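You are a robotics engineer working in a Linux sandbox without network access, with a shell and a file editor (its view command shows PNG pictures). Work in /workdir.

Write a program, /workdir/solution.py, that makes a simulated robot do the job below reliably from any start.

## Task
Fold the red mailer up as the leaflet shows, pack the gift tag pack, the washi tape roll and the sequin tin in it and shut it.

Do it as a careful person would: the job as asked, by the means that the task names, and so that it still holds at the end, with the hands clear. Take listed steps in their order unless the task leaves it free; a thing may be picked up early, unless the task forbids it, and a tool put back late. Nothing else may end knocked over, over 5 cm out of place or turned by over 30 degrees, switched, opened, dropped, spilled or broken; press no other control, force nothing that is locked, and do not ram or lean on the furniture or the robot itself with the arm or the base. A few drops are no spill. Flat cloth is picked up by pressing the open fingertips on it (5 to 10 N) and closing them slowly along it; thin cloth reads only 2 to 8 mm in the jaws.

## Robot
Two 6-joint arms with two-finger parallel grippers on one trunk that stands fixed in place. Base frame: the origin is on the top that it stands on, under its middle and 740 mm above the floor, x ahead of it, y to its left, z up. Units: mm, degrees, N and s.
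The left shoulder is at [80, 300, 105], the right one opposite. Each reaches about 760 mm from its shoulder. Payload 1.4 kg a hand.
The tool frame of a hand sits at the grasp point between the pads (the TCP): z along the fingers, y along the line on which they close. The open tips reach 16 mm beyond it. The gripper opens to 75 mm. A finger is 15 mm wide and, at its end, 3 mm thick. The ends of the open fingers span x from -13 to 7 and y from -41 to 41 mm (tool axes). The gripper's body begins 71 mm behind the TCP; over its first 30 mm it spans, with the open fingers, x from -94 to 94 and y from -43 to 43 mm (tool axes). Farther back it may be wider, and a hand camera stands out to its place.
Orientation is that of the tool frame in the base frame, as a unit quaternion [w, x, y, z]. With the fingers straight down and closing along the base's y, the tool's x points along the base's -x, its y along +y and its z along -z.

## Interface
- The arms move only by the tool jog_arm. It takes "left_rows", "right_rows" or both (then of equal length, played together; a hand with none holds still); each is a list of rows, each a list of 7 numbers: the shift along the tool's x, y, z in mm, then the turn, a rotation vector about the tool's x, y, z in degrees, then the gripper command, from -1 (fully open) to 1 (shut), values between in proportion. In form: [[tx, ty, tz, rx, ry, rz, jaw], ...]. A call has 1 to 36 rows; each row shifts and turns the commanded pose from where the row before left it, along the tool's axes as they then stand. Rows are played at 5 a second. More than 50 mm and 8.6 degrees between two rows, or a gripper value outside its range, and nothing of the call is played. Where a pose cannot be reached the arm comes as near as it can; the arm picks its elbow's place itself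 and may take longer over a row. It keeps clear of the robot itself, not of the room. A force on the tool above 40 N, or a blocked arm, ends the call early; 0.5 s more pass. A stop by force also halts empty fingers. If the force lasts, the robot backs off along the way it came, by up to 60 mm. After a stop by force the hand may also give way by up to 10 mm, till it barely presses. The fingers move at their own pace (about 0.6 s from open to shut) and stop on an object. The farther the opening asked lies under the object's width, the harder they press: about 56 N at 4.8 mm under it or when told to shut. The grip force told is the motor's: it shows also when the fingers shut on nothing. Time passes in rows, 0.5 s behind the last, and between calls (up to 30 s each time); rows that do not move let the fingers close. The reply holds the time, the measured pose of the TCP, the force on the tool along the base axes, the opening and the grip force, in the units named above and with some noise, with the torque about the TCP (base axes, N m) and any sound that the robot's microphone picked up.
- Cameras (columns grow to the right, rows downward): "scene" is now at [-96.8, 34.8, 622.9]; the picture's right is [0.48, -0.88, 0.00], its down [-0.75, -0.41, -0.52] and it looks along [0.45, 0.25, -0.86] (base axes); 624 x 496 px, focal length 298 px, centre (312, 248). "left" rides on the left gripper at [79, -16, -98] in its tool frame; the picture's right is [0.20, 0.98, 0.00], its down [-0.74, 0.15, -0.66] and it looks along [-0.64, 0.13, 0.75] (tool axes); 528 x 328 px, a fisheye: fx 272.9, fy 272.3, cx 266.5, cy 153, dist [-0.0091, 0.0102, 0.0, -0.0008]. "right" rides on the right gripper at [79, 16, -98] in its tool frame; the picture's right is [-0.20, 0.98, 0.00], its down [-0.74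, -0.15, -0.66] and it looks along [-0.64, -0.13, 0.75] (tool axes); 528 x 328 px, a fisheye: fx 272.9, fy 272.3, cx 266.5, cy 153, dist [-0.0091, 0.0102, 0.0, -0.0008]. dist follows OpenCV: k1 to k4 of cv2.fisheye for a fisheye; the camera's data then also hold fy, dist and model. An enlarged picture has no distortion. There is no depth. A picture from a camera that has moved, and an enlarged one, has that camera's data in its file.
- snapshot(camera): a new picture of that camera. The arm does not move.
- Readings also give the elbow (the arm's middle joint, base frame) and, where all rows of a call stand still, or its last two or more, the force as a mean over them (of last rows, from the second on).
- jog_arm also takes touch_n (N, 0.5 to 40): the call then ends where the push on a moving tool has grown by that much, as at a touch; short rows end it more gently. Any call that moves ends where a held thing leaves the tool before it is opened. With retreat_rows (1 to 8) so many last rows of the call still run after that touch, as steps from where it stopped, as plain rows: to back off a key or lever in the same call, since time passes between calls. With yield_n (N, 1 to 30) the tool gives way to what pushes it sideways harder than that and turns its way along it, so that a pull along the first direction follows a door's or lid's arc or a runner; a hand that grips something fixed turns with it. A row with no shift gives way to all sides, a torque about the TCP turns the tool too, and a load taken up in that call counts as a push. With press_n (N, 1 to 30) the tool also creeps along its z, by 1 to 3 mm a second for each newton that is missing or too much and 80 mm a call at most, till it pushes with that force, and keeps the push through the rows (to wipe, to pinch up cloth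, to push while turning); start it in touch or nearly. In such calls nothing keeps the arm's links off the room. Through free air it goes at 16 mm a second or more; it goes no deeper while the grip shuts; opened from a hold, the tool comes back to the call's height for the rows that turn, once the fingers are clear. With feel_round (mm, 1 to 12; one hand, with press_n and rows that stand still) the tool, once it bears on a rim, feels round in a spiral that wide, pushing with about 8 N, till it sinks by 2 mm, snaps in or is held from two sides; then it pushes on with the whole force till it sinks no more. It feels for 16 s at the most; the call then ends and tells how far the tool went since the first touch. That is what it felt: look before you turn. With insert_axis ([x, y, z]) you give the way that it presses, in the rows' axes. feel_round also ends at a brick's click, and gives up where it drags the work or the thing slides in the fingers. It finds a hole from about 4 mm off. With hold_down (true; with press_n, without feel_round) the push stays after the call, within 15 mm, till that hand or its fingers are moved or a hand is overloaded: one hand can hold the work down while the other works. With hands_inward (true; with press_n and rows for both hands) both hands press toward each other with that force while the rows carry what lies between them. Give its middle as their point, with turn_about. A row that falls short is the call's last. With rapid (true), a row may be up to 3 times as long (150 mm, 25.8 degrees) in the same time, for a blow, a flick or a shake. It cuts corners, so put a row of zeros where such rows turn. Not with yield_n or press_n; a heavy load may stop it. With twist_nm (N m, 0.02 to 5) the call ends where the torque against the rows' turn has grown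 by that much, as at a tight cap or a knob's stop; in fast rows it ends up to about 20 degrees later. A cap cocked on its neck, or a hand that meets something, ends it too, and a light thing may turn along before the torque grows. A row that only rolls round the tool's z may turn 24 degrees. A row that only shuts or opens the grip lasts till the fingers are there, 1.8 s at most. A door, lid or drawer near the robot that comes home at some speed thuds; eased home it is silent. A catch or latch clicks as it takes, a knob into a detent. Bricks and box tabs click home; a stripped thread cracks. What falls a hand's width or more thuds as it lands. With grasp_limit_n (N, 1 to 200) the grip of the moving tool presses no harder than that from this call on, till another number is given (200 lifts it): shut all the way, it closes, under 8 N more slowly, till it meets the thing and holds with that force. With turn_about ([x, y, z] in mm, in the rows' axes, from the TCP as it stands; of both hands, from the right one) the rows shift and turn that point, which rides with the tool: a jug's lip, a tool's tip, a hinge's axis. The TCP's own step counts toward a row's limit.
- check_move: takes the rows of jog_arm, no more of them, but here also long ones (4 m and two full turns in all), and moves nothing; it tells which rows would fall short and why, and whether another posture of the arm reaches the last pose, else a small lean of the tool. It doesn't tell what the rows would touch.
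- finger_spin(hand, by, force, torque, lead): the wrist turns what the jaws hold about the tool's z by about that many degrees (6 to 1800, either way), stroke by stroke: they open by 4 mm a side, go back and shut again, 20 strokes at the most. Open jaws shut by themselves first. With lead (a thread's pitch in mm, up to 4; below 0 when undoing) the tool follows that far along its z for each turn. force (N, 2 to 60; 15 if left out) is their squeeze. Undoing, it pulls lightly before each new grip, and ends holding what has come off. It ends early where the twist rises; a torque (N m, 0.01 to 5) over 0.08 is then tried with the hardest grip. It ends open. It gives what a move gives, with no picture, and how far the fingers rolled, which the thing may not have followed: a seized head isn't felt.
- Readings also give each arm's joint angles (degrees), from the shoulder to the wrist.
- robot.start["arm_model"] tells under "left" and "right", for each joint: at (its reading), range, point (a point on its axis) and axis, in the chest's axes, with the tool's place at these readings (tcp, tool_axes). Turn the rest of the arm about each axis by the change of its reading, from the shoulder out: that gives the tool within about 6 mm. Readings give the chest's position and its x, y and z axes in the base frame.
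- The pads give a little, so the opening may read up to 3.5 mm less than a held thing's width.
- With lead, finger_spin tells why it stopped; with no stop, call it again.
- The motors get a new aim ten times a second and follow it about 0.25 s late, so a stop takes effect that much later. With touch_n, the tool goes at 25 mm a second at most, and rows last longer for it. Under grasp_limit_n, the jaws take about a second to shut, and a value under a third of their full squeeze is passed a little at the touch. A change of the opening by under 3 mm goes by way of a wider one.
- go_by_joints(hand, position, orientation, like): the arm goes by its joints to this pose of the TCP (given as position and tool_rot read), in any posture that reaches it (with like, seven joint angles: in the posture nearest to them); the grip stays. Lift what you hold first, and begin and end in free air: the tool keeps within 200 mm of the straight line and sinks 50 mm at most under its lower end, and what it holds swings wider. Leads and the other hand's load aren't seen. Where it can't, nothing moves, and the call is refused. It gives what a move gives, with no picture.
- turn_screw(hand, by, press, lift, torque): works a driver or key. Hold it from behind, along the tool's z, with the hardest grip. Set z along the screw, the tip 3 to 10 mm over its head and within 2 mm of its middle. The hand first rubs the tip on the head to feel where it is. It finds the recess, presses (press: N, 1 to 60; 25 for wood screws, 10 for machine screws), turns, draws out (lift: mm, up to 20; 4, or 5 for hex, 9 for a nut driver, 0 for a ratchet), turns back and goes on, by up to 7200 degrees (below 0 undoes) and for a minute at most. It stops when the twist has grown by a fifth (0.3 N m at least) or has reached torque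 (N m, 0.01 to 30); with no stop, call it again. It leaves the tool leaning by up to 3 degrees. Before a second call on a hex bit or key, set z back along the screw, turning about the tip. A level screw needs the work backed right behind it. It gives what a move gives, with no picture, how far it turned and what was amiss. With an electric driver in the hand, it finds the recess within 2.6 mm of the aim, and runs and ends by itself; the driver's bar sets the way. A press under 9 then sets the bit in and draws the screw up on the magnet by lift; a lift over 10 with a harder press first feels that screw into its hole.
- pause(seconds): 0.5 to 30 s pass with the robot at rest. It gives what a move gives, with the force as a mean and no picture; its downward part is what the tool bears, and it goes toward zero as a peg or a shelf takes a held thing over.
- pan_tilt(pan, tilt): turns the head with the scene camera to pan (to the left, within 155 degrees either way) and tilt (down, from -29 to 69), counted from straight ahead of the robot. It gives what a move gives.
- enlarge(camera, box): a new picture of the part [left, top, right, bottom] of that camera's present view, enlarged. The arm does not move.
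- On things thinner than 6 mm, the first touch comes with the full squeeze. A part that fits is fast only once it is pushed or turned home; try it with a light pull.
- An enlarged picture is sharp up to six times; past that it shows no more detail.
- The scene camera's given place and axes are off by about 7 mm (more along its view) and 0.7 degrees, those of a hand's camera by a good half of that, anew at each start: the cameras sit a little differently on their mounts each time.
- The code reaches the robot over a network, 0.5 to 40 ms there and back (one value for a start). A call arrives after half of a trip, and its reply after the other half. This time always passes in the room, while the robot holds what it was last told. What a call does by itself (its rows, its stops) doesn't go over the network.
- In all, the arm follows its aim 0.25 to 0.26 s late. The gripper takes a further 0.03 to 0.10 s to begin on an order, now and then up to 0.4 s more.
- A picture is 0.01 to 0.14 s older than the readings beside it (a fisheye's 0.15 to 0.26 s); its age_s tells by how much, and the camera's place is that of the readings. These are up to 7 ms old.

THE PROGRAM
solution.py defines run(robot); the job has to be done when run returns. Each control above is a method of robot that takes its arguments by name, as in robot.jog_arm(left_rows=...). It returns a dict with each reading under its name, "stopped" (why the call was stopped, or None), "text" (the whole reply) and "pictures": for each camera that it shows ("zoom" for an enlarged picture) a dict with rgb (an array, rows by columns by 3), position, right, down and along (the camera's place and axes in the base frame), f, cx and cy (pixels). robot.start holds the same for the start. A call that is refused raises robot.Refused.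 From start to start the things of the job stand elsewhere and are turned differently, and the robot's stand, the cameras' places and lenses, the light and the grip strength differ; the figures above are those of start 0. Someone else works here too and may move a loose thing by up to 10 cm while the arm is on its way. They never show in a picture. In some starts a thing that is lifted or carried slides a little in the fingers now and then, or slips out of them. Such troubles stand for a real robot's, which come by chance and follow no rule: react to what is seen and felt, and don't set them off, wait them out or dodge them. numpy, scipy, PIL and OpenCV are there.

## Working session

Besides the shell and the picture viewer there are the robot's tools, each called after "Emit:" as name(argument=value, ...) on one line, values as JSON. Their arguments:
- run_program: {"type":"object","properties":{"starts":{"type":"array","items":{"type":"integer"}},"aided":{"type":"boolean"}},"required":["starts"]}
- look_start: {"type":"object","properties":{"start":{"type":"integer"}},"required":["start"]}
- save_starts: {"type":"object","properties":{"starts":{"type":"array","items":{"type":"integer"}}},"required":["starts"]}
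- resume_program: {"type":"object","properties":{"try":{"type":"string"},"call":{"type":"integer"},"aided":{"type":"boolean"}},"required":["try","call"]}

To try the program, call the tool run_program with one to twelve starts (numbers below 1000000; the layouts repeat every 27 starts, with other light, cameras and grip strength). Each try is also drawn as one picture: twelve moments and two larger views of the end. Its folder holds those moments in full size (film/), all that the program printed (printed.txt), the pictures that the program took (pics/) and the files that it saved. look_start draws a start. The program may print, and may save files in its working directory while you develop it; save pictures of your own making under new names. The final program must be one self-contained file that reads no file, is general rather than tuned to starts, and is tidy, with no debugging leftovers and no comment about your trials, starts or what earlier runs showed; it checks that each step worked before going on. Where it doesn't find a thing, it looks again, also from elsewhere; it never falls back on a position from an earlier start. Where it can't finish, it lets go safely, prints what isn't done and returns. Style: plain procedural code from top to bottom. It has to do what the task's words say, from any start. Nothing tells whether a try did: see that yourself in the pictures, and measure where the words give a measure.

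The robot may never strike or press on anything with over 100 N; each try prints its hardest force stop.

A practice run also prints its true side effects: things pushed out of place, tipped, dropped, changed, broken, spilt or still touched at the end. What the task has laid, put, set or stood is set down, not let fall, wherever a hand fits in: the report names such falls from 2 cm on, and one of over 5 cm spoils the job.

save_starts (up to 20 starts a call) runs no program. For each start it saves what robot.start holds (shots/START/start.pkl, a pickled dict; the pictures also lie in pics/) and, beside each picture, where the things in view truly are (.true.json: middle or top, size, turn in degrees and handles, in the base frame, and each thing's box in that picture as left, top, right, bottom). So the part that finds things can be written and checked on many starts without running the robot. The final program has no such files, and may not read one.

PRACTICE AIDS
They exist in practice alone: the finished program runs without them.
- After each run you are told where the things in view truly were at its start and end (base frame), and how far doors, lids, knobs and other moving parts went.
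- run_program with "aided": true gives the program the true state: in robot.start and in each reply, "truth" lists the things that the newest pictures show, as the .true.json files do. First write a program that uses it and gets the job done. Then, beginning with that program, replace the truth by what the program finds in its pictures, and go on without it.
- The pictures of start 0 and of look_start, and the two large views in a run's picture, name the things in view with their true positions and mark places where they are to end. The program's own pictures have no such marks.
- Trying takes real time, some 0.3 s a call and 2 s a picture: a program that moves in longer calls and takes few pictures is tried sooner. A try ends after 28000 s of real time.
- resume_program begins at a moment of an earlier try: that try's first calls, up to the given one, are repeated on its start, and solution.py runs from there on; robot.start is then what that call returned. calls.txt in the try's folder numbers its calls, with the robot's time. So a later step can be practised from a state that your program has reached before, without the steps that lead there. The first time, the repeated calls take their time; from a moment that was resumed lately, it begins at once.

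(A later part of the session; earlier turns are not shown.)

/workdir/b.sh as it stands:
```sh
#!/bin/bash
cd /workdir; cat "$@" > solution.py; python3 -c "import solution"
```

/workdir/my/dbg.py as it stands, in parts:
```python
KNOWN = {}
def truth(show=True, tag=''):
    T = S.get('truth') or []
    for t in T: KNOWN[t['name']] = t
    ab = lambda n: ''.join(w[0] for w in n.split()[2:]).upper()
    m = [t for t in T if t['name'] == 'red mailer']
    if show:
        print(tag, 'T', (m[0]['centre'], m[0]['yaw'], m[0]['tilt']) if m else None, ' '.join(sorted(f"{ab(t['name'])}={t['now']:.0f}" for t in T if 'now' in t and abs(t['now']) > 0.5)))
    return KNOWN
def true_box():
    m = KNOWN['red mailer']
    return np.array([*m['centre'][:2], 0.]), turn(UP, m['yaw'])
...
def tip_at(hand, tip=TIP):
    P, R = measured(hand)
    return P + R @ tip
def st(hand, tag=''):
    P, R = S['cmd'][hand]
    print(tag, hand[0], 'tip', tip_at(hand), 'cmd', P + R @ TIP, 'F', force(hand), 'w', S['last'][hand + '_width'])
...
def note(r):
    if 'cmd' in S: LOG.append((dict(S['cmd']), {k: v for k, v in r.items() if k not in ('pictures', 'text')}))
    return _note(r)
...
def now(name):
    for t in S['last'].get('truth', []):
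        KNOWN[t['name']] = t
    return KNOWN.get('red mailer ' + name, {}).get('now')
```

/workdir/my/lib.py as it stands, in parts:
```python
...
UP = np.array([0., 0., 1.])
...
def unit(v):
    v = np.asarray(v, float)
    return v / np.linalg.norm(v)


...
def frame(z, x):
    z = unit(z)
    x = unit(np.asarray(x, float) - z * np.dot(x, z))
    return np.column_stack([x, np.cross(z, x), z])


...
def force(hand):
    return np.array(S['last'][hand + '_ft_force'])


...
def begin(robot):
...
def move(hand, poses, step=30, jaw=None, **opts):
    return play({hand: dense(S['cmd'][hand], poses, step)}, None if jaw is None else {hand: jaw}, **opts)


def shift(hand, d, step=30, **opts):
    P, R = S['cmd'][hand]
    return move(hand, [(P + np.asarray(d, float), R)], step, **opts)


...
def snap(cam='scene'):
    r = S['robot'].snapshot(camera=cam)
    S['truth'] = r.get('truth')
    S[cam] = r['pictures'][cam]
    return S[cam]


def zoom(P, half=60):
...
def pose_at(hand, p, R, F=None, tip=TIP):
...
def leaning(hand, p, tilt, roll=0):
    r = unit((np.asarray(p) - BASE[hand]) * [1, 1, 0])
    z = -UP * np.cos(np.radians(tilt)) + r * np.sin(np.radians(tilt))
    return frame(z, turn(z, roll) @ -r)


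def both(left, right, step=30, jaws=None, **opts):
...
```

Emit:
resume_program(try="018_start22", call=79, aided=true)

```text
start 22: the program ran to its end; ended at 256 s after 17 calls; force stops 0; side effects: parcel is still touched; picture: runs/019_start22/film.png
truly, at the start (base frame, mm): red mailer middle [305.0, 182.0, 2.0], turned 116.0 degrees; gift tag pack middle [425.0, 554.0, 14.0], turned -115.0 degrees; red mailer inside top [302.0, 180.0, 3.0], turned 116.0 degrees; washi tape roll middle [345.0, 596.0, 14.0], turned -118.0 degrees; sequin tin middle [265.0, 638.0, 14.0], turned -118.0 degrees; red mailer right inner wall middle [216.0, 363.0, 2.0], turned to 0.0 degrees (shut 90.0, open 0.0); small kit board middle [345.0, 596.0, 3.0], turned -118.0 degrees; red mailer right wall top middle [231.0, 332.0, 2.0], turned to 0.0 degrees (shut 90.0, open 0.0); red mailer right outer wall middle [247.0, 300.0, 2.0], turned to 0.0 degrees (shut 90.0, open 0.0); red mailer right front ear middle [334.0, 333.0, 2.0], turned to -0.0 degrees (shut 90.0, open 0.0); red mailer left inner wall middle [395.0, 1.0, 2.0], turned to 0.0 degrees (shut 90.0, open 0.0); red mailer right back ear middle [168.0, 251.0, 2.0], turned to 0.0 degrees (shut 90.0, open 0.0); red mailer left wall top middle [379.0, 33.0, 2.0], turned to 0.0 degrees (shut 90.0, open 0.0); red mailer left back ear middle [277.0, 31.0, 2.0], turned to 0.0 degrees (shut 90.0, open 0.0); mailer leaflet middle [-141.0, 314.0, 133.0], turned 86.0 degrees; red mailer right lid wing middle [88.0, 199.0, 2.0], turned to 0.0 degrees (shut 90.0, open 0.0)
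truly, at the end (base frame, mm): red mailer middle [277.0, -8.0, 2.0], turned 34.0 degrees; gift tag pack middle [425.0, 554.0, 14.0], turned -115.0 degrees; red mailer inside top [275.0, -5.0, 3.0], turned 34.0 degrees; washi tape roll middle [345.0, 596.0, 14.0], turned -118.0 degrees; sequin tin middle [265.0, 638.0, 14.0], turned -118.0 degrees; red mailer front wall middle [326.0, -79.0, 22.0], turned to 39.6 degrees (shut 90.0, open 0.0); red mailer right front ear middle [426.0, -9.0, 21.0], turned to 0.0 degrees (shut 90.0, open 0.0); red mailer left front ear middle [224.0, -148.0, 21.0], turned to 0.1 degrees (shut 90.0, open 0.0); red mailer right outer wall middle [385.0, 66.0, 2.0], turned to 0.0 degrees (shut 90.0, open 0.0); red mailer left outer wall middle [169.0, -82.0, 2.0], turned to 0.0 degrees (shut 90.0, open 0.0); red mailer back wall middle [224.0, 70.0, 2.0], turned to -0.0 degrees (shut 90.0, open 0.0); red mailer right wall top middle [415.0, 86.0, 2.0], turned to -0.0 degrees (shut 90.0, open 0.0); red mailer left wall top middle [139.0, -102.0, 2.0], turned to -0.0 degrees (shut 90.0, open 0.0); red mailer right back ear middle [326.0, 138.0, 2.0], turned to 0.2 degrees (shut 90.0, open 0.0); red mailer left back ear middle [123.0, -1.0, 2.0], turned to 0.2 degrees (shut 90.0, open 0.0); red mailer right inner wall middle [444.0, 106.0, 2.0], turned to -0.0 degrees (shut 90.0, open 0.0)
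truly, parts that move: red mailer right inner wall turns from 90 (shut) to 0 (open) degrees: 0 at the start, 0 to 0 on the way, -0 at the end; red mailer right wall top turns from 90 (shut) to 0 (open) degrees: 0 at the start, 0 to 0 on the way, -0 at the end; red mailer right outer wall turns from 90 (shut) to 0 (open) degrees: 0 at the start, 0 to 0.1 on the way, 0 at the end; red mailer right front ear turns from 90 (shut) to 0 (open) degrees: -0 at the start, -0 to 0.1 on the way, 0 at the end; red mailer left inner wall turns from 90 (shut) to 0 (open) degrees: 0 at the start, 0 to 0.1 on the way, 0.1 at the end; red mailer right back ear turns from 90 (shut) to 0 (open) degrees: 0 at the start, 0 to 0.2 on the way, 0.2 at the end; red mailer left wall top turns from 90 (shut) to 0 (open) degrees: 0 at the start, 0 to 0 on the way, -0 at the end; red mailer left back ear turns from 90 (shut) to 0 (open) degrees: 0 at the start, 0 to 0.3 on the way, 0.2 at the end
UNREACH right 0 2 (array([  6.2,  51.5,  61.3,  89.8,  41. , -32.3]), np.float64(-1.7720457683183781))
STOP None [('right hand out of reach, approached as far as the arm can', 'row 1 (row 1: joint 4 at its end (1 is at the shoulder); short by 11.0 mm and 1.0 degrees)')]
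push [-67.7  30.7] [-2.9 -1.2] 55.3 0 | rel [-124.9   13.4] [2.  0.2] 39.6 0 | 
push [-57.1  35.8] [-2.  -1.8] 56.8 0 | rel [-124.9   12.8] [ 0.7 -0.2] 39.6 0 | 
push [-44.8  36.5] [-0.4 -0.8] 56.8 0 | rel [-123.9   12.4] [2.2 0.9] 39.6 0 | 
push [-33.7  35.8] [-3.4 -2. ] 57.1 0 | rel [-124.4   13. ] [ 2.6 -1.1] 39.6 0 | 
push [-29.2  29.1] [-6.3 -1. ] 55.7 0 | rel [-123.6   12.2] [2.5 0.1] 39.6 0 | 
push [-21.5  22.8] [-8.4  0.2] 59.4 0 | rel [-123.9   13.4] [1.8 0. ] 39.6 0 | 
30s [-125.3   13. ] [0.8 0.7] 39.6 0 | 60s [-125.9   12.6] [0.3 0.8] 39.6 0 |
```

```bash
cd /workdir; cat > my/e6.py <<'E'
def run(robot):
    begin(robot); snap(); truth()
    C,B=true_box(); ex,ey=B[:,0],B[:,1]
    shift('left',40*UP)
    h=C+35*ey+10*ex
    Rl=leaning('left',h,42)
    hold=lambda N:pose_at('left',h+3*UP,Rl,-16*UP-(2+0.7*N)*ey)
    move('left',[pose_at('left',h+40*UP,Rl),pose_at('left',h+15*UP,Rl),pose_at('left',h+3*UP,Rl,-5*UP),hold(0)],step=10); st('left')
    pad=np.array([-1,0,15.])
    R=frame(-UP*np.cos(.7)+unit(ey+0.6*ex)*np.sin(.7),-ex)
    pt=lambda y,z,F=None:pose_at('right',C-35*ex+y*ey+z*UP,R,None if F is None else F[0]*ey+F[1]*UP,pad)
    def s(tag): 
        print(tag,(B.T@(tip_at('right',pad)-C))[1:],(B.T@force('right'))[1:],now('front wall'),KNOWN['red mailer']['tilt'],end=' | ')
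    move('right',[pt(-145,15)])
    for y,z in [(-75,42),(-64,45),(-52,45),(-40,45),(-28,40),(-15,35)]:
        both([hold(0),hold(3),hold(6)],[pt(-125,15),pt(-95,30,(3,1)),pt(y,z,(6,0))],step=6); s('push'); 
        both([hold(3),hold(0)],[pt(-95,30),pt(-125,15)],step=10); s('rel'); print(KNOWN['red mailer']['centre'])
    note(robot.pause(seconds=30)); s('30s')
    note(robot.pause(seconds=30)); s('60s')
    snap(); zoom(C-60*ey+30*UP,80)
E
./b.sh my/lib.py my/dbg.py my/e6.py; tail -4 runs/019_start22/calls.txt
```

```text
93 225.1 s pause
94 255.6 s pause
95 255.6 s snapshot
96 255.6 s enlarge
```

Emit:
resume_program(try="019_start22", call=92, aided=true)

```text
start 22: the program ran to its end; ended at 307 s after 20 calls; force stops 0; side effects: parcel is still touched; picture: runs/020_start22/film.png
truly, at the start (base frame, mm): red mailer middle [305.0, 182.0, 2.0], turned 116.0 degrees; gift tag pack middle [425.0, 554.0, 14.0], turned -115.0 degrees; red mailer inside top [302.0, 180.0, 3.0], turned 116.0 degrees; washi tape roll middle [345.0, 596.0, 14.0], turned -118.0 degrees; sequin tin middle [265.0, 638.0, 14.0], turned -118.0 degrees; red mailer right inner wall middle [216.0, 363.0, 2.0], turned to 0.0 degrees (shut 90.0, open 0.0); small kit board middle [345.0, 596.0, 3.0], turned -118.0 degrees; red mailer right wall top middle [231.0, 332.0, 2.0], turned to 0.0 degrees (shut 90.0, open 0.0); red mailer right outer wall middle [247.0, 300.0, 2.0], turned to 0.0 degrees (shut 90.0, open 0.0); red mailer right front ear middle [334.0, 333.0, 2.0], turned to -0.0 degrees (shut 90.0, open 0.0); red mailer left inner wall middle [395.0, 1.0, 2.0], turned to 0.0 degrees (shut 90.0, open 0.0); red mailer right back ear middle [168.0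, 251.0, 2.0], turned to 0.0 degrees (shut 90.0, open 0.0); red mailer left wall top middle [379.0, 33.0, 2.0], turned to 0.0 degrees (shut 90.0, open 0.0); red mailer left back ear middle [277.0, 31.0, 2.0], turned to 0.0 degrees (shut 90.0, open 0.0); mailer leaflet middle [-141.0, 314.0, 133.0], turned 86.0 degrees; red mailer right lid wing middle [88.0, 199.0, 2.0], turned to 0.0 degrees (shut 90.0, open 0.0)
truly, at the end (base frame, mm): red mailer middle [280.0, -12.0, 2.0], turned 34.0 degrees; gift tag pack middle [425.0, 554.0, 14.0], turned -115.0 degrees; red mailer inside top [277.0, -9.0, 3.0], turned 34.0 degrees; washi tape roll middle [345.0, 596.0, 14.0], turned -118.0 degrees; red mailer back wall middle [227.0, 65.0, 2.0], turned to 0.1 degrees (shut 90.0, open 0.0); red mailer front wall middle [319.0, -70.0, 33.0], turned to 74.9 degrees (shut 90.0, open 0.0); red mailer left front ear middle [218.0, -139.0, 32.0], turned to -1.1 degrees (shut 90.0, open 0.0); red mailer right back ear middle [329.0, 133.0, 2.0], turned to 0.2 degrees (shut 90.0, open 0.0); red mailer lid middle [175.0, 142.0, 2.0], turned to -0.1 degrees (shut 90.0, open 0.0); red mailer left back ear middle [126.0, -5.0, 2.0], turned to 0.2 degrees (shut 90.0, open 0.0); red mailer right outer wall middle [388.0, 61.0, 2.0], turned to 0.0 degrees (shut 90.0, open 0.0); red mailer left outer wall middle [171.0, -86.0, 2.0], turned to 0.0 degrees (shut 90.0, open 0.0); red mailer right lid wing middle [266.0, 205.0, 2.0], turned to 0.2 degrees (shut 90.0, open 0.0); red mailer left lid wing middle [82.0, 80.0, 2.0], turned to 0.2 degrees (shut 90.0, open 0.0); red mailer right wall top middle [418.0, 81.0, 2.0], turned to -0.0 degrees (shut 90.0, open 0.0); red mailer right front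 ear middle [420.0, -2.0, 32.0], turned to -1.1 degrees (shut 90.0, open 0.0)
truly, parts that move: red mailer right inner wall turns from 90 (shut) to 0 (open) degrees: 0 at the start, 0 to 0 on the way, -0 at the end; red mailer right wall top turns from 90 (shut) to 0 (open) degrees: 0 at the start, 0 to 0 on the way, -0 at the end; red mailer right outer wall turns from 90 (shut) to 0 (open) degrees: 0 at the start, 0 to 0 on the way, 0 at the end; red mailer right front ear turns from 90 (shut) to 0 (open) degrees: -0 at the start, -6.7 to -0 on the way, -1.1 at the end; red mailer left inner wall turns from 90 (shut) to 0 (open) degrees: 0 at the start, 0 to 0.1 on the way, 0.1 at the end; red mailer right back ear turns from 90 (shut) to 0 (open) degrees: 0 at the start, 0 to 0.2 on the way, 0.2 at the end; red mailer left wall top turns from 90 (shut) to 0 (open) degrees: 0 at the start, 0 to 0 on the way, -0 at the end; red mailer left back ear turns from 90 (shut) to 0 (open) degrees: 0 at the start, 0 to 0.2 on the way, 0.2 at the end
 T ([277.0, -8.0, 2.0], 34.0, 0) FW=40
 l tip [252.2  41.7  -3. ] cmd [216.   92.  -56.2] F [-5.5  6.3 28.3] w 0.0
push [-74.4  37.9] [-4.5 -0.5] 73.9 0 | rel [-127.2   10.3] [ 1.4 -0.3] 39.6 0 | [278.0, -9.0, 2.0]
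push [-67.1  39.6] [-6.  -0.7] 85.7 0 | rel [-127.6    9.4] [1.  0.3] 42.1 0 | [278.0, -10.0, 2.0]
push [-58.5  37.5] [-5.5  0. ] 100.5 0 | rel [-129.8   10.7] [ 1.1 -0.1] 48.9 0 | [278.0, -10.0, 2.0]
push [-47.6  36.3] [-6.5  0.3] 119.4 0 | rel [-128.5   10.8] [ 1.9 -0.8] 59.3 0 | [278.0, -10.0, 2.0]
push [-37.4  33.7] [-6.2  0.7] 134.4 0 | rel [-128.4   10.9] [1.9 0. ] 68.3 0 | [278.0, -11.0, 2.0]
push [-37.8  28.8] [-12.7   4.8] 138.4 0 | rel [-128.7    9.4] [ 1.1 -0.2] 74.9 0 | [279.0, -11.0, 2.0]
30s [-129.8   10.1] [0.2 0.1] 74.9 0 | 60s [-130.4   10.4] [-0.1  1.2] 74.9 0 |
```

```bash
cd /workdir; ls; ls my; ls runs | tail -5; cat b.sh; cat my/lib.py
```

```text
b.sh
my
pics
runs
shots
solution.py
start0
blank.png
cm.py
dbg.py
e1.py
e2.py
e3.py
e4.py
e5.py
e6.py
g.png
kin.py
leaf.png
lib.py
m0.png
m1.png
m2.png
mo.py
mont.py
o.png
rect.py
stiff.py
v1.py
016_start22
017_start22
018_start22
019_start22
020_start22
#!/bin/bash
cd /workdir; cat "$@" > solution.py; python3 -c "import solution"
import numpy as np, pickle, cv2
from scipy.spatial.transform import Rotation as Rot
np.set_printoptions(precision=1, suppress=True, linewidth=200)
UP = np.array([0., 0., 1.])
BASE = {'left': np.array([60., 300., 0.]), 'right': np.array([60., -300., 0.])}
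LIMITS = np.array([[-148, 148], [-88, 118], [2, 175], [-88, 88], [-88, 88], [-118, 118]], float)
S = {}


def unit(v):
    v = np.asarray(v, float)
    return v / np.linalg.norm(v)


def turn(axis, deg):
    return Rot.from_rotvec(unit(axis) * np.radians(deg)).as_matrix()


def frame(z, x):
    z = unit(z)
    x = unit(np.asarray(x, float) - z * np.dot(x, z))
    return np.column_stack([x, np.cross(z, x), z])


def ik(hand, P, R):
    W = P - 166.3 * R[:, 2] - 44 * R[:, 0] - BASE[hand]
    az = np.arctan2(W[1], W[0])
    r = np.array([np.cos(az), np.sin(az), 0])
    n = np.cross(UP, r)
    side = np.arcsin(np.clip(R[:, 2] @ n, -1, 1))
    pitch = np.arctan2(R[:, 2] @ r, R[2, 2]) % (2 * np.pi)
    u, v = W @ r - 20 - 74 * np.sin(pitch), W[2] - 105 - 74 * np.cos(pitch)
    c = (u * u + v * v - 264 ** 2 - 252.2 ** 2) / (2 * 264 * 252.2)
    e = np.arccos(np.clip(c, -1, 1))
    sh = np.arctan2(u, v) - np.arctan2(252.2 * np.sin(e), 264 + 252.2 * np.cos(e))
    el = e + np.radians(13.76)
    x0 = r * np.cos(pitch) - UP * np.sin(pitch)
    roll = np.arctan2(np.cross(x0, R[:, 0]) @ R[:, 2], x0 @ R[:, 0])
    q = np.degrees([az, sh, el, pitch - sh - el, side, roll])
    slack = min((q - LIMITS[:, 0]).min(), (LIMITS[:, 1] - q).min(), np.degrees(e) - 12 if c < 1 else -12 - 100 * (c - 1))
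    return q, slack


def fk(hand, q):
    az, sh, el, wr, side, roll = np.radians(q)
    r = np.array([np.cos(az), np.sin(az), 0])
    n = np.cross(UP, r)
    along = lambda a: r * np.sin(a) + UP * np.cos(a)
    pitch = sh + el + wr
    W = BASE[hand] + 20 * r + 105 * UP + 264 * along(sh) + 252.2 * along(sh + el - np.radians(13.76)) + 74 * along(pitch)
    z = along(pitch) * np.cos(side) + n * np.sin(side)
    R = frame(z, turn(z, np.degrees(roll)) @ along(pitch + np.pi / 2))
    return W + 166.3 * z + 44 * R[:, 0], R


def note(r):
    S['last'] = r
    return r


def measured(hand):
    r = S['last']
    w, x, y, z = r[hand + '_tool_rot']
    return np.array(r[hand + '_position'], float), Rot.from_quat([x, y, z, w]).as_matrix()


def force(hand):
    return np.array(S['last'][hand + '_ft_force'])


def sync(hand):
    S['cmd'][hand] = measured(hand)


def begin(robot):
    S.update(robot=robot, last=robot.start, cmd={}, jaw={})
    for h in BASE:
        sync(h)
        S['jaw'][h] = 1 - 2 * min(robot.start[h + '_width'], 75) / 75
        if S['jaw'][h] > 0.9: S['jaw'][h] = 1
        if S['jaw'][h] < -0.97: S['jaw'][h] = -1


def dense(start, poses, step, ang=7.0):
    out = []
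    P0, R0 = start
    for P, R in poses:
        rv = Rot.from_matrix(R0.T @ R).as_rotvec()
        n = int(max(1, np.ceil(np.linalg.norm(P - P0) / step - 1e-6), np.ceil(np.degrees(np.linalg.norm(rv)) / ang - 1e-6)))
        out += [(P0 + (P - P0) * k / n, R0 @ Rot.from_rotvec(rv * k / n).as_matrix()) for k in range(1, n + 1)]
        P0, R0 = P, R
    return out


def play(paths, jaws=None, **opts):
    n = max(len(p) for p in paths.values())
    S['jaw'].update(jaws or {})
    for h, path in paths.items():
        sl = [ik(h, *p)[1] for p in path]
        if min(sl) < 0: print('UNREACH', h, int(np.argmin(sl)), len(sl), ik(h, *path[int(np.argmin(sl))]))
    for a in range(0, n, 36):
        rows = {}
        for h, path in paths.items():
            P0, R0 = S['cmd'][h]
            rows[h + '_rows'] = []
            for k in range(a, min(n, a + 36)):
                P, R = path[min(k, len(path) - 1)]
                rows[h + '_rows'].append([*map(float, R0.T @ (P - P0)), *map(float, Rot.from_matrix(R0.T @ R).as_rotvec(degrees=True)), float(S['jaw'][h])])
                P0, R0 = P, R
            S['cmd'][h] = P0, R0
        r = note(S['robot'].jog_arm(**rows, **opts))
        short = [k for k in r if 'reach' in k or 'clear' in k]
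        if r['stopped'] or short:
            print('STOP', r['stopped'], [(k, r[k]) for k in short])
            for h in paths:
                sync(h)
            return r
    return r


def move(hand, poses, step=30, jaw=None, **opts):
    return play({hand: dense(S['cmd'][hand], poses, step)}, None if jaw is None else {hand: jaw}, **opts)


def shift(hand, d, step=30, **opts):
    P, R = S['cmd'][hand]
    return move(hand, [(P + np.asarray(d, float), R)], step, **opts)


def grip(hand, jaw, rows=3, **opts):
    return play({hand: [S['cmd'][hand]] * rows}, {hand: jaw}, **opts)


def joint_path(hand, P, R):
    q0, q1 = ik(hand, *S['cmd'][hand])[0], ik(hand, P, R)[0]
    n = int(max(2, np.abs(q1 - q0).max() / 5))
    return dense(S['cmd'][hand], [fk(hand, q0 + (q1 - q0) * k / n) for k in range(1, n)] + [(P, R)], 45, 8.2)


def swing(hand, P, R, jaw=None):
    return play({hand: joint_path(hand, np.asarray(P, float), R)}, None if jaw is None else {hand: jaw})


def settle(hand, tol=1.0, tries=3):
    goal = S['cmd'][hand]
    for _ in range(tries):
        sync(hand)
        if np.linalg.norm(S['cmd'][hand][0] - goal[0]) < tol:
            break
        move(hand, [goal, goal])
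    S['cmd'][hand] = goal


def project(c, P):
    d = np.asarray(P, float) - c['position']
    z = d @ c['along']
    return np.stack([c['cx'] + c['f'] * (d @ c['right']) / z, c['cy'] + c['f'] * (d @ c['down']) / z], -1)


def snap(cam='scene'):
    r = S['robot'].snapshot(camera=cam)
    S['truth'] = r.get('truth')
    S[cam] = r['pictures'][cam]
    return S[cam]


def zoom(P, half=60):
    if 'scene' not in S: snap()
    u, v = project(S['scene'], P)
    H, W = S['scene']['rgb'].shape[:2]
    hv = half * H / W
    u, v = np.clip(u, half, W - half), np.clip(v, hv, H - hv)
    r = S['robot'].enlarge(camera='scene', box=[int(u - half), int(v - hv), int(u + half), int(v + hv)])
    S['truth'] = r.get('truth')
    return r['pictures']['zoom']


def head(pan, tilt):
    note(S['robot'].pan_tilt(pan=float(pan), tilt=float(tilt)))
    return snap()


def jacobian(hand, q):
    P0, R0 = fk(hand, q)
    J = np.zeros((6, 6))
    for i in range(6):
        P, R = fk(hand, q + 0.01 * np.eye(6)[i])
        J[:, i] = np.r_[P - P0, Rot.from_matrix(R @ R0.T).as_rotvec()] / np.radians(0.01)
    return J


STIFF = np.array([80., 80, 60, 10, 12, 10]) * 1000
TIP = np.array([-1., 0, 15.])


def pose_at(hand, p, R, F=None, tip=TIP):
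    P = np.asarray(p, float) - R @ tip
    if F is None:
        return P, R
    q = ik(hand, P, R)[0]
    tau = jacobian(hand, q).T @ np.r_[F, np.cross(R @ tip, F)]
    return fk(hand, q + np.degrees(tau / STIFF))


def leaning(hand, p, tilt, roll=0):
    r = unit((np.asarray(p) - BASE[hand]) * [1, 1, 0])
    z = -UP * np.cos(np.radians(tilt)) + r * np.sin(np.radians(tilt))
    return frame(z, turn(z, roll) @ -r)


def both(left, right, step=30, jaws=None, **opts):
    paths = {'left': [], 'right': []}
    at = dict(S['cmd'])
    for a, b in zip(left, right):
        n = max(len(dense(at['left'], [a], step)), len(dense(at['right'], [b], step)))
        for h, (P, R) in (('left', a), ('right', b)):
            P0, R0 = at[h]
            rv = Rot.from_matrix(R0.T @ R).as_rotvec()
            paths[h] += [(P0 + (P - P0) * k / n, R0 @ Rot.from_rotvec(rv * k / n).as_matrix()) for k in range(1, n + 1)]
            at[h] = P, R
    return play(paths, jaws, **opts)


def drag(C0, a0, C1, a1, spots, press=5):
    n = int(max(2, np.linalg.norm(C1 - C0) / 10, abs(a1 - a0) / 3))
    track = {h: [C0 + (C1 - C0) * k / n + turn(UP, a0 + (a1 - a0) * k / n) @ np.r_[spots[h], 3] for k in range(n + 1)] for h in BASE}
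    tilt = lambda h, p: np.interp(np.linalg.norm(p - BASE[h]), [150, 300, 600], [5, 20, 40])
    at = lambda h, p, F=None: pose_at(h, p, leaning(h, p, tilt(h, p)), F)
    play({h: joint_path(h, *at(h, track[h][0] + 60 * UP)) for h in BASE}, {h: 1 for h in BASE})
    both(*[[at(h, track[h][0] + 10 * UP), at(h, track[h][0], -press * UP)] for h in BASE], step=8)
    both(*[[at(h, p, -press * UP + 0.45 * press * unit(p - o)) for o, p in zip(track[h], track[h][1:])] for h in BASE], step=15)
    both(*[[at(h, track[h][-1], -press * UP), at(h, track[h][-1] + 10 * UP), at(h, track[h][-1] + 60 * UP)] for h in BASE], step=8)


SPOTS = np.array([(x, y) for x in (-205, -130, -60, 0, 60, 130, 205) for y in (-35, 35)] + [(x, y) for x in (-120, -60, 0, 60, 120) for y in (-95, 92)]
                 + [(x, y) for x in (-60, 0, 60) for y in (150, 210, 275)] + [(-112, 190), (112, 190)], float)


def plan_drag(C0, a0, C1, a1):
    ts = np.linspace(0, 1, 21)
    track = np.array([(C0 + (C1 - C0) * t)[:2] + SPOTS @ turn(UP, a0 + (a1 - a0) * t)[:2, :2].T for t in ts])
    ok = {}
    for h in BASE:
        r = np.linalg.norm(track - BASE[h][:2], axis=2)
        ok[h] = (r > 225) & (r < 560) & (np.linalg.norm(track - [-10, 0], axis=2) > 150) & (track[..., 0] < 390)
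    d = track[:, :, None] - track[:, None, :]
    good = ok['left'][:, :, None] & ok['right'][:, None, :] & (d[..., 1] > 90) & (np.linalg.norm(d, axis=3) > 170)
    run = np.cumprod(good, 0).sum(0)
    i, j = np.unravel_index(np.argmax(run * 1000 + np.minimum(np.linalg.norm(d[0], axis=2), 330)), run.shape)
    t = ts[max(run[i, j] - 1, 0)]
    return C0 + (C1 - C0) * t, a0 + (a1 - a0) * t, {'left': SPOTS[i], 'right': SPOTS[j]}
```

```bash
cd /workdir; cat my/dbg.py; cat my/e6.py; cat my/cm.py; cat my/mo.py; cat my/rect.py
```

```text
KNOWN = {}
def truth(show=True, tag=''):
    T = S.get('truth') or []
    for t in T: KNOWN[t['name']] = t
    ab = lambda n: ''.join(w[0] for w in n.split()[2:]).upper()
    m = [t for t in T if t['name'] == 'red mailer']
    if show:
        print(tag, 'T', (m[0]['centre'], m[0]['yaw'], m[0]['tilt']) if m else None, ' '.join(sorted(f"{ab(t['name'])}={t['now']:.0f}" for t in T if 'now' in t and abs(t['now']) > 0.5)))
    return KNOWN
def true_box():
    m = KNOWN['red mailer']
    return np.array([*m['centre'][:2], 0.]), turn(UP, m['yaw'])
def tip_pose(p, R, tip=TIP):
    return np.asarray(p, float) - R @ tip, R
def tip_at(hand, tip=TIP):
    P, R = measured(hand)
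    return P + R @ tip
def st(hand, tag=''):
    P, R = S['cmd'][hand]
    print(tag, hand[0], 'tip', tip_at(hand), 'cmd', P + R @ TIP, 'F', force(hand), 'w', S['last'][hand + '_width'])
LOG = []
_note = note
def note(r):
    if 'cmd' in S: LOG.append((dict(S['cmd']), {k: v for k, v in r.items() if k not in ('pictures', 'text')}))
    return _note(r)
def dump(): pickle.dump(LOG, open('log.pkl', 'wb'))
def now(name):
    for t in S['last'].get('truth', []):
        KNOWN[t['name']] = t
    return KNOWN.get('red mailer ' + name, {}).get('now')
def run(robot):
    begin(robot); snap(); truth()
    C,B=true_box(); ex,ey=B[:,0],B[:,1]
    shift('left',40*UP)
    h=C+35*ey+10*ex
    Rl=leaning('left',h,42)
    hold=lambda N:pose_at('left',h+3*UP,Rl,-16*UP-(2+0.7*N)*ey)
    move('left',[pose_at('left',h+40*UP,Rl),pose_at('left',h+15*UP,Rl),pose_at('left',h+3*UP,Rl,-5*UP),hold(0)],step=10); st('left')
    pad=np.array([-1,0,15.])
    R=frame(-UP*np.cos(.7)+unit(ey+0.6*ex)*np.sin(.7),-ex)
    pt=lambda y,z,F=None:pose_at('right',C-35*ex+y*ey+z*UP,R,None if F is None else F[0]*ey+F[1]*UP,pad)
    def s(tag): 
        print(tag,(B.T@(tip_at('right',pad)-C))[1:],(B.T@force('right'))[1:],now('front wall'),KNOWN['red mailer']['tilt'],end=' | ')
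    move('right',[pt(-145,15)])
    for y,z in [(-75,42),(-64,45),(-52,45),(-40,45),(-28,40),(-15,35)]:
        both([hold(0),hold(3),hold(6)],[pt(-125,15),pt(-95,30,(3,1)),pt(y,z,(6,0))],step=6); s('push'); 
        both([hold(3),hold(0)],[pt(-95,30),pt(-125,15)],step=10); s('rel'); print(KNOWN['red mailer']['centre'])
    note(robot.pause(seconds=30)); s('30s')
    note(robot.pause(seconds=30)); s('60s')
    snap(); zoom(C-60*ey+30*UP,80)
import sys,glob,re;sys.path.insert(0,'/workdir/my')
from lib import *
import collections
D=pickle.load(open(glob.glob('/workdir/runs/011*/**/cm.pkl',recursive=True)[0],'rb'))
def skeleton(hand,P,R):
    az,sh,el,wr,side,roll=np.radians(ik(hand,P,R)[0])
    r=np.array([np.cos(az),np.sin(az),0]); along=lambda a:r*np.sin(a)+UP*np.cos(a)
    s=BASE[hand]+20*r+105*UP; e=s+264*along(sh); j=e+252.2*along(sh+el-np.radians(13.76)); w=j+74*along(sh+el+wr)
    cam=P+R@[79,-16 if hand=='left' else 16,-98]
    x0=along(sh+el+wr+np.pi/2)
    return dict(base=(BASE[hand],BASE[hand]+105*UP),upper=(s,e),fore=(e,j),wrist=(j,w),m5=(w,w-55*x0),motor=(w,w+80*R[:,2]),body=(P+R@[-75,0,-72],P+R@[-15,0,-72]),fing=(P+R@[-30,0,-50],P+R@[0,0,10]),cam=(cam,cam),stalk=(P+R@[-20,0,-118],cam))
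def segd(a,b):
    t=np.linspace(0,1,12)[:,None]; A=a[0]+(a[1]-a[0])*t; d=b[1]-b[0]
    s=np.clip((A-b[0])@d/max(d@d,1e-9),0,1)[:,None]
    return np.linalg.norm(A-b[0]-s*d,axis=1).min()
if __name__=='__main__':
  out=collections.defaultdict(list)
  for mode,paths,text,jaw in D:
    ev=[(int(m[1]),m[2],float(m[3]),m[0]) for m in re.findall(r'(left|right) hand would fall short: [^(]*\((row) (\d+): ([^;]*); short by ([\d.]+)',text) for m in [(m[0],m[2],m[3],m[4])]]
    if not ev: continue
    k,why,short,h=min(ev)
    if k<8 or 'meet' not in why: continue
    f=min(short/ max(np.linalg.norm(paths[h][k-1][0]-paths[h][k-2][0]),1),1)
    sk={g:skeleton(g,paths[g][k-1][0]*(1-f)+paths[g][k-2][0]*f,paths[g][k-1][1]) for g in paths}
    if 'other' in why:
        d={(a,b):segd(sk['left'][a],sk['right'][b]) for a in sk['left'] for b in sk['right']}
    else:
        d={(a,b):segd(sk[h][a],sk[h][b]) for a in ['body','fing','cam','motor','stalk'] for b in ['base','upper']}
        d.update({(a,'pole'):segd(sk[h][a],(np.array([-20,0,0.]),np.array([-70,0,600.]))) for a in sk[h]})
    rad=dict(base=45,upper=35,fore=35,wrist=35,m5=30,motor=32,body=45,fing=20,cam=18,stalk=6,pole=25)
    b=min(d,key=lambda p:d[p]-rad[p[0]]-rad[p[1]])
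    out[(why[14:],tuple(sorted(b)),jaw['left'])].append(round(d[b]-rad[b[0]]-rad[b[1]]))
  for k in sorted(out): print(k,sorted(out[k]))
  print(collections.Counter(re.findall(r'row \d+: ([^;]*);',' '.join(d[2] for d in D))))
import sys,glob,numpy as np,cv2,os
from PIL import Image
run=sorted(glob.glob('/workdir/runs/*'))[-1] if sys.argv[1]=='l' else sorted(glob.glob(f'/workdir/runs/{sys.argv[1]}*'))[0]
pat=sys.argv[2]; cols=int(sys.argv[3]); sc=float(sys.argv[4])
fs=sorted(f for p in pat.split(',') for f in glob.glob(f'{run}/pics/*{p}.png'))
if len(sys.argv)>5: fs=eval('fs['+sys.argv[5]+']') if ':' in sys.argv[5] else [fs[int(i)] for i in sys.argv[5].split(',')]
W,H=int(624*sc),int(496*sc)
ims=[]
for f in fs:
    im=np.array(Image.open(f).convert('RGB')); k=min(W/im.shape[1],H/im.shape[0])
    im=cv2.resize(im,(int(im.shape[1]*k),int(im.shape[0]*k)),interpolation=cv2.INTER_AREA)
    im=(255*(im/255.)**0.8).astype('u1')
    o=np.zeros((H,W,3),'u1');o[:im.shape[0],:im.shape[1]]=im
    cv2.putText(o,os.path.basename(f)[:-4],(3,14),0,.45,(0,255,255),1); ims.append(o)
while len(ims)%cols: ims.append(np.zeros((H,W,3),'u1'))
Image.fromarray(np.vstack([np.hstack(ims[i:i+cols]) for i in range(0,len(ims),cols)])).save('/workdir/my/o.png'); print(run,len(fs))
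import numpy as np,json,cv2,sys,glob
from PIL import Image
def load(p):
    c=json.load(open(p[:-4]+'.json')); c['rgb']=np.array(Image.open(p).convert('RGB')); return c
def proj(c,P):
    d=P-np.array(c['position']); x=d@np.array(c['right']);y=d@np.array(c['down']);z=d@np.array(c['along'])
    return c['cx']+c['f']*x/z, c['cy']+c['f']*y/z
if __name__=='__main__':
    S=2.2
    xs=np.arange(-260,260,1/S); ys=np.arange(320,-150,-1/S)
    X,Y=np.meshgrid(xs,ys); a=np.radians(116.3)
    P=np.stack([305+X*np.cos(a)-Y*np.sin(a),182+X*np.sin(a)+Y*np.cos(a),X*0+3],-1)
    out=np.zeros(X.shape+(3,),np.uint8)
    fs=sorted(glob.glob('runs/005_start22/pics/*zoom.png'))
    for f in ['runs/005_start22/pics/028_scene.png']+fs[::-1]:
        c=load(f);u,v=proj(c,P)
        im=cv2.remap(c['rgb'],u.astype('f4'),v.astype('f4'),cv2.INTER_LINEAR)
        m=(u>1)&(u<622)&(v>1)&(v<494); out[m]=im[m]
    for x in range(-250,251,50):
        cv2.line(out,(int((x+260)*S),0),(int((x+260)*S),12),(0,0,255),1); cv2.putText(out,str(x),(int((x+260)*S)-10,25),0,.4,(0,0,255))
    for y in range(-150,320,50):
        cv2.line(out,(0,int((320-y)*S)),(12,int((320-y)*S)),(0,0,255),1); cv2.putText(out,str(y),(14,int((320-y)*S)+4),0,.4,(0,0,255))
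    Image.fromarray(out).save('my/blank.png')
```

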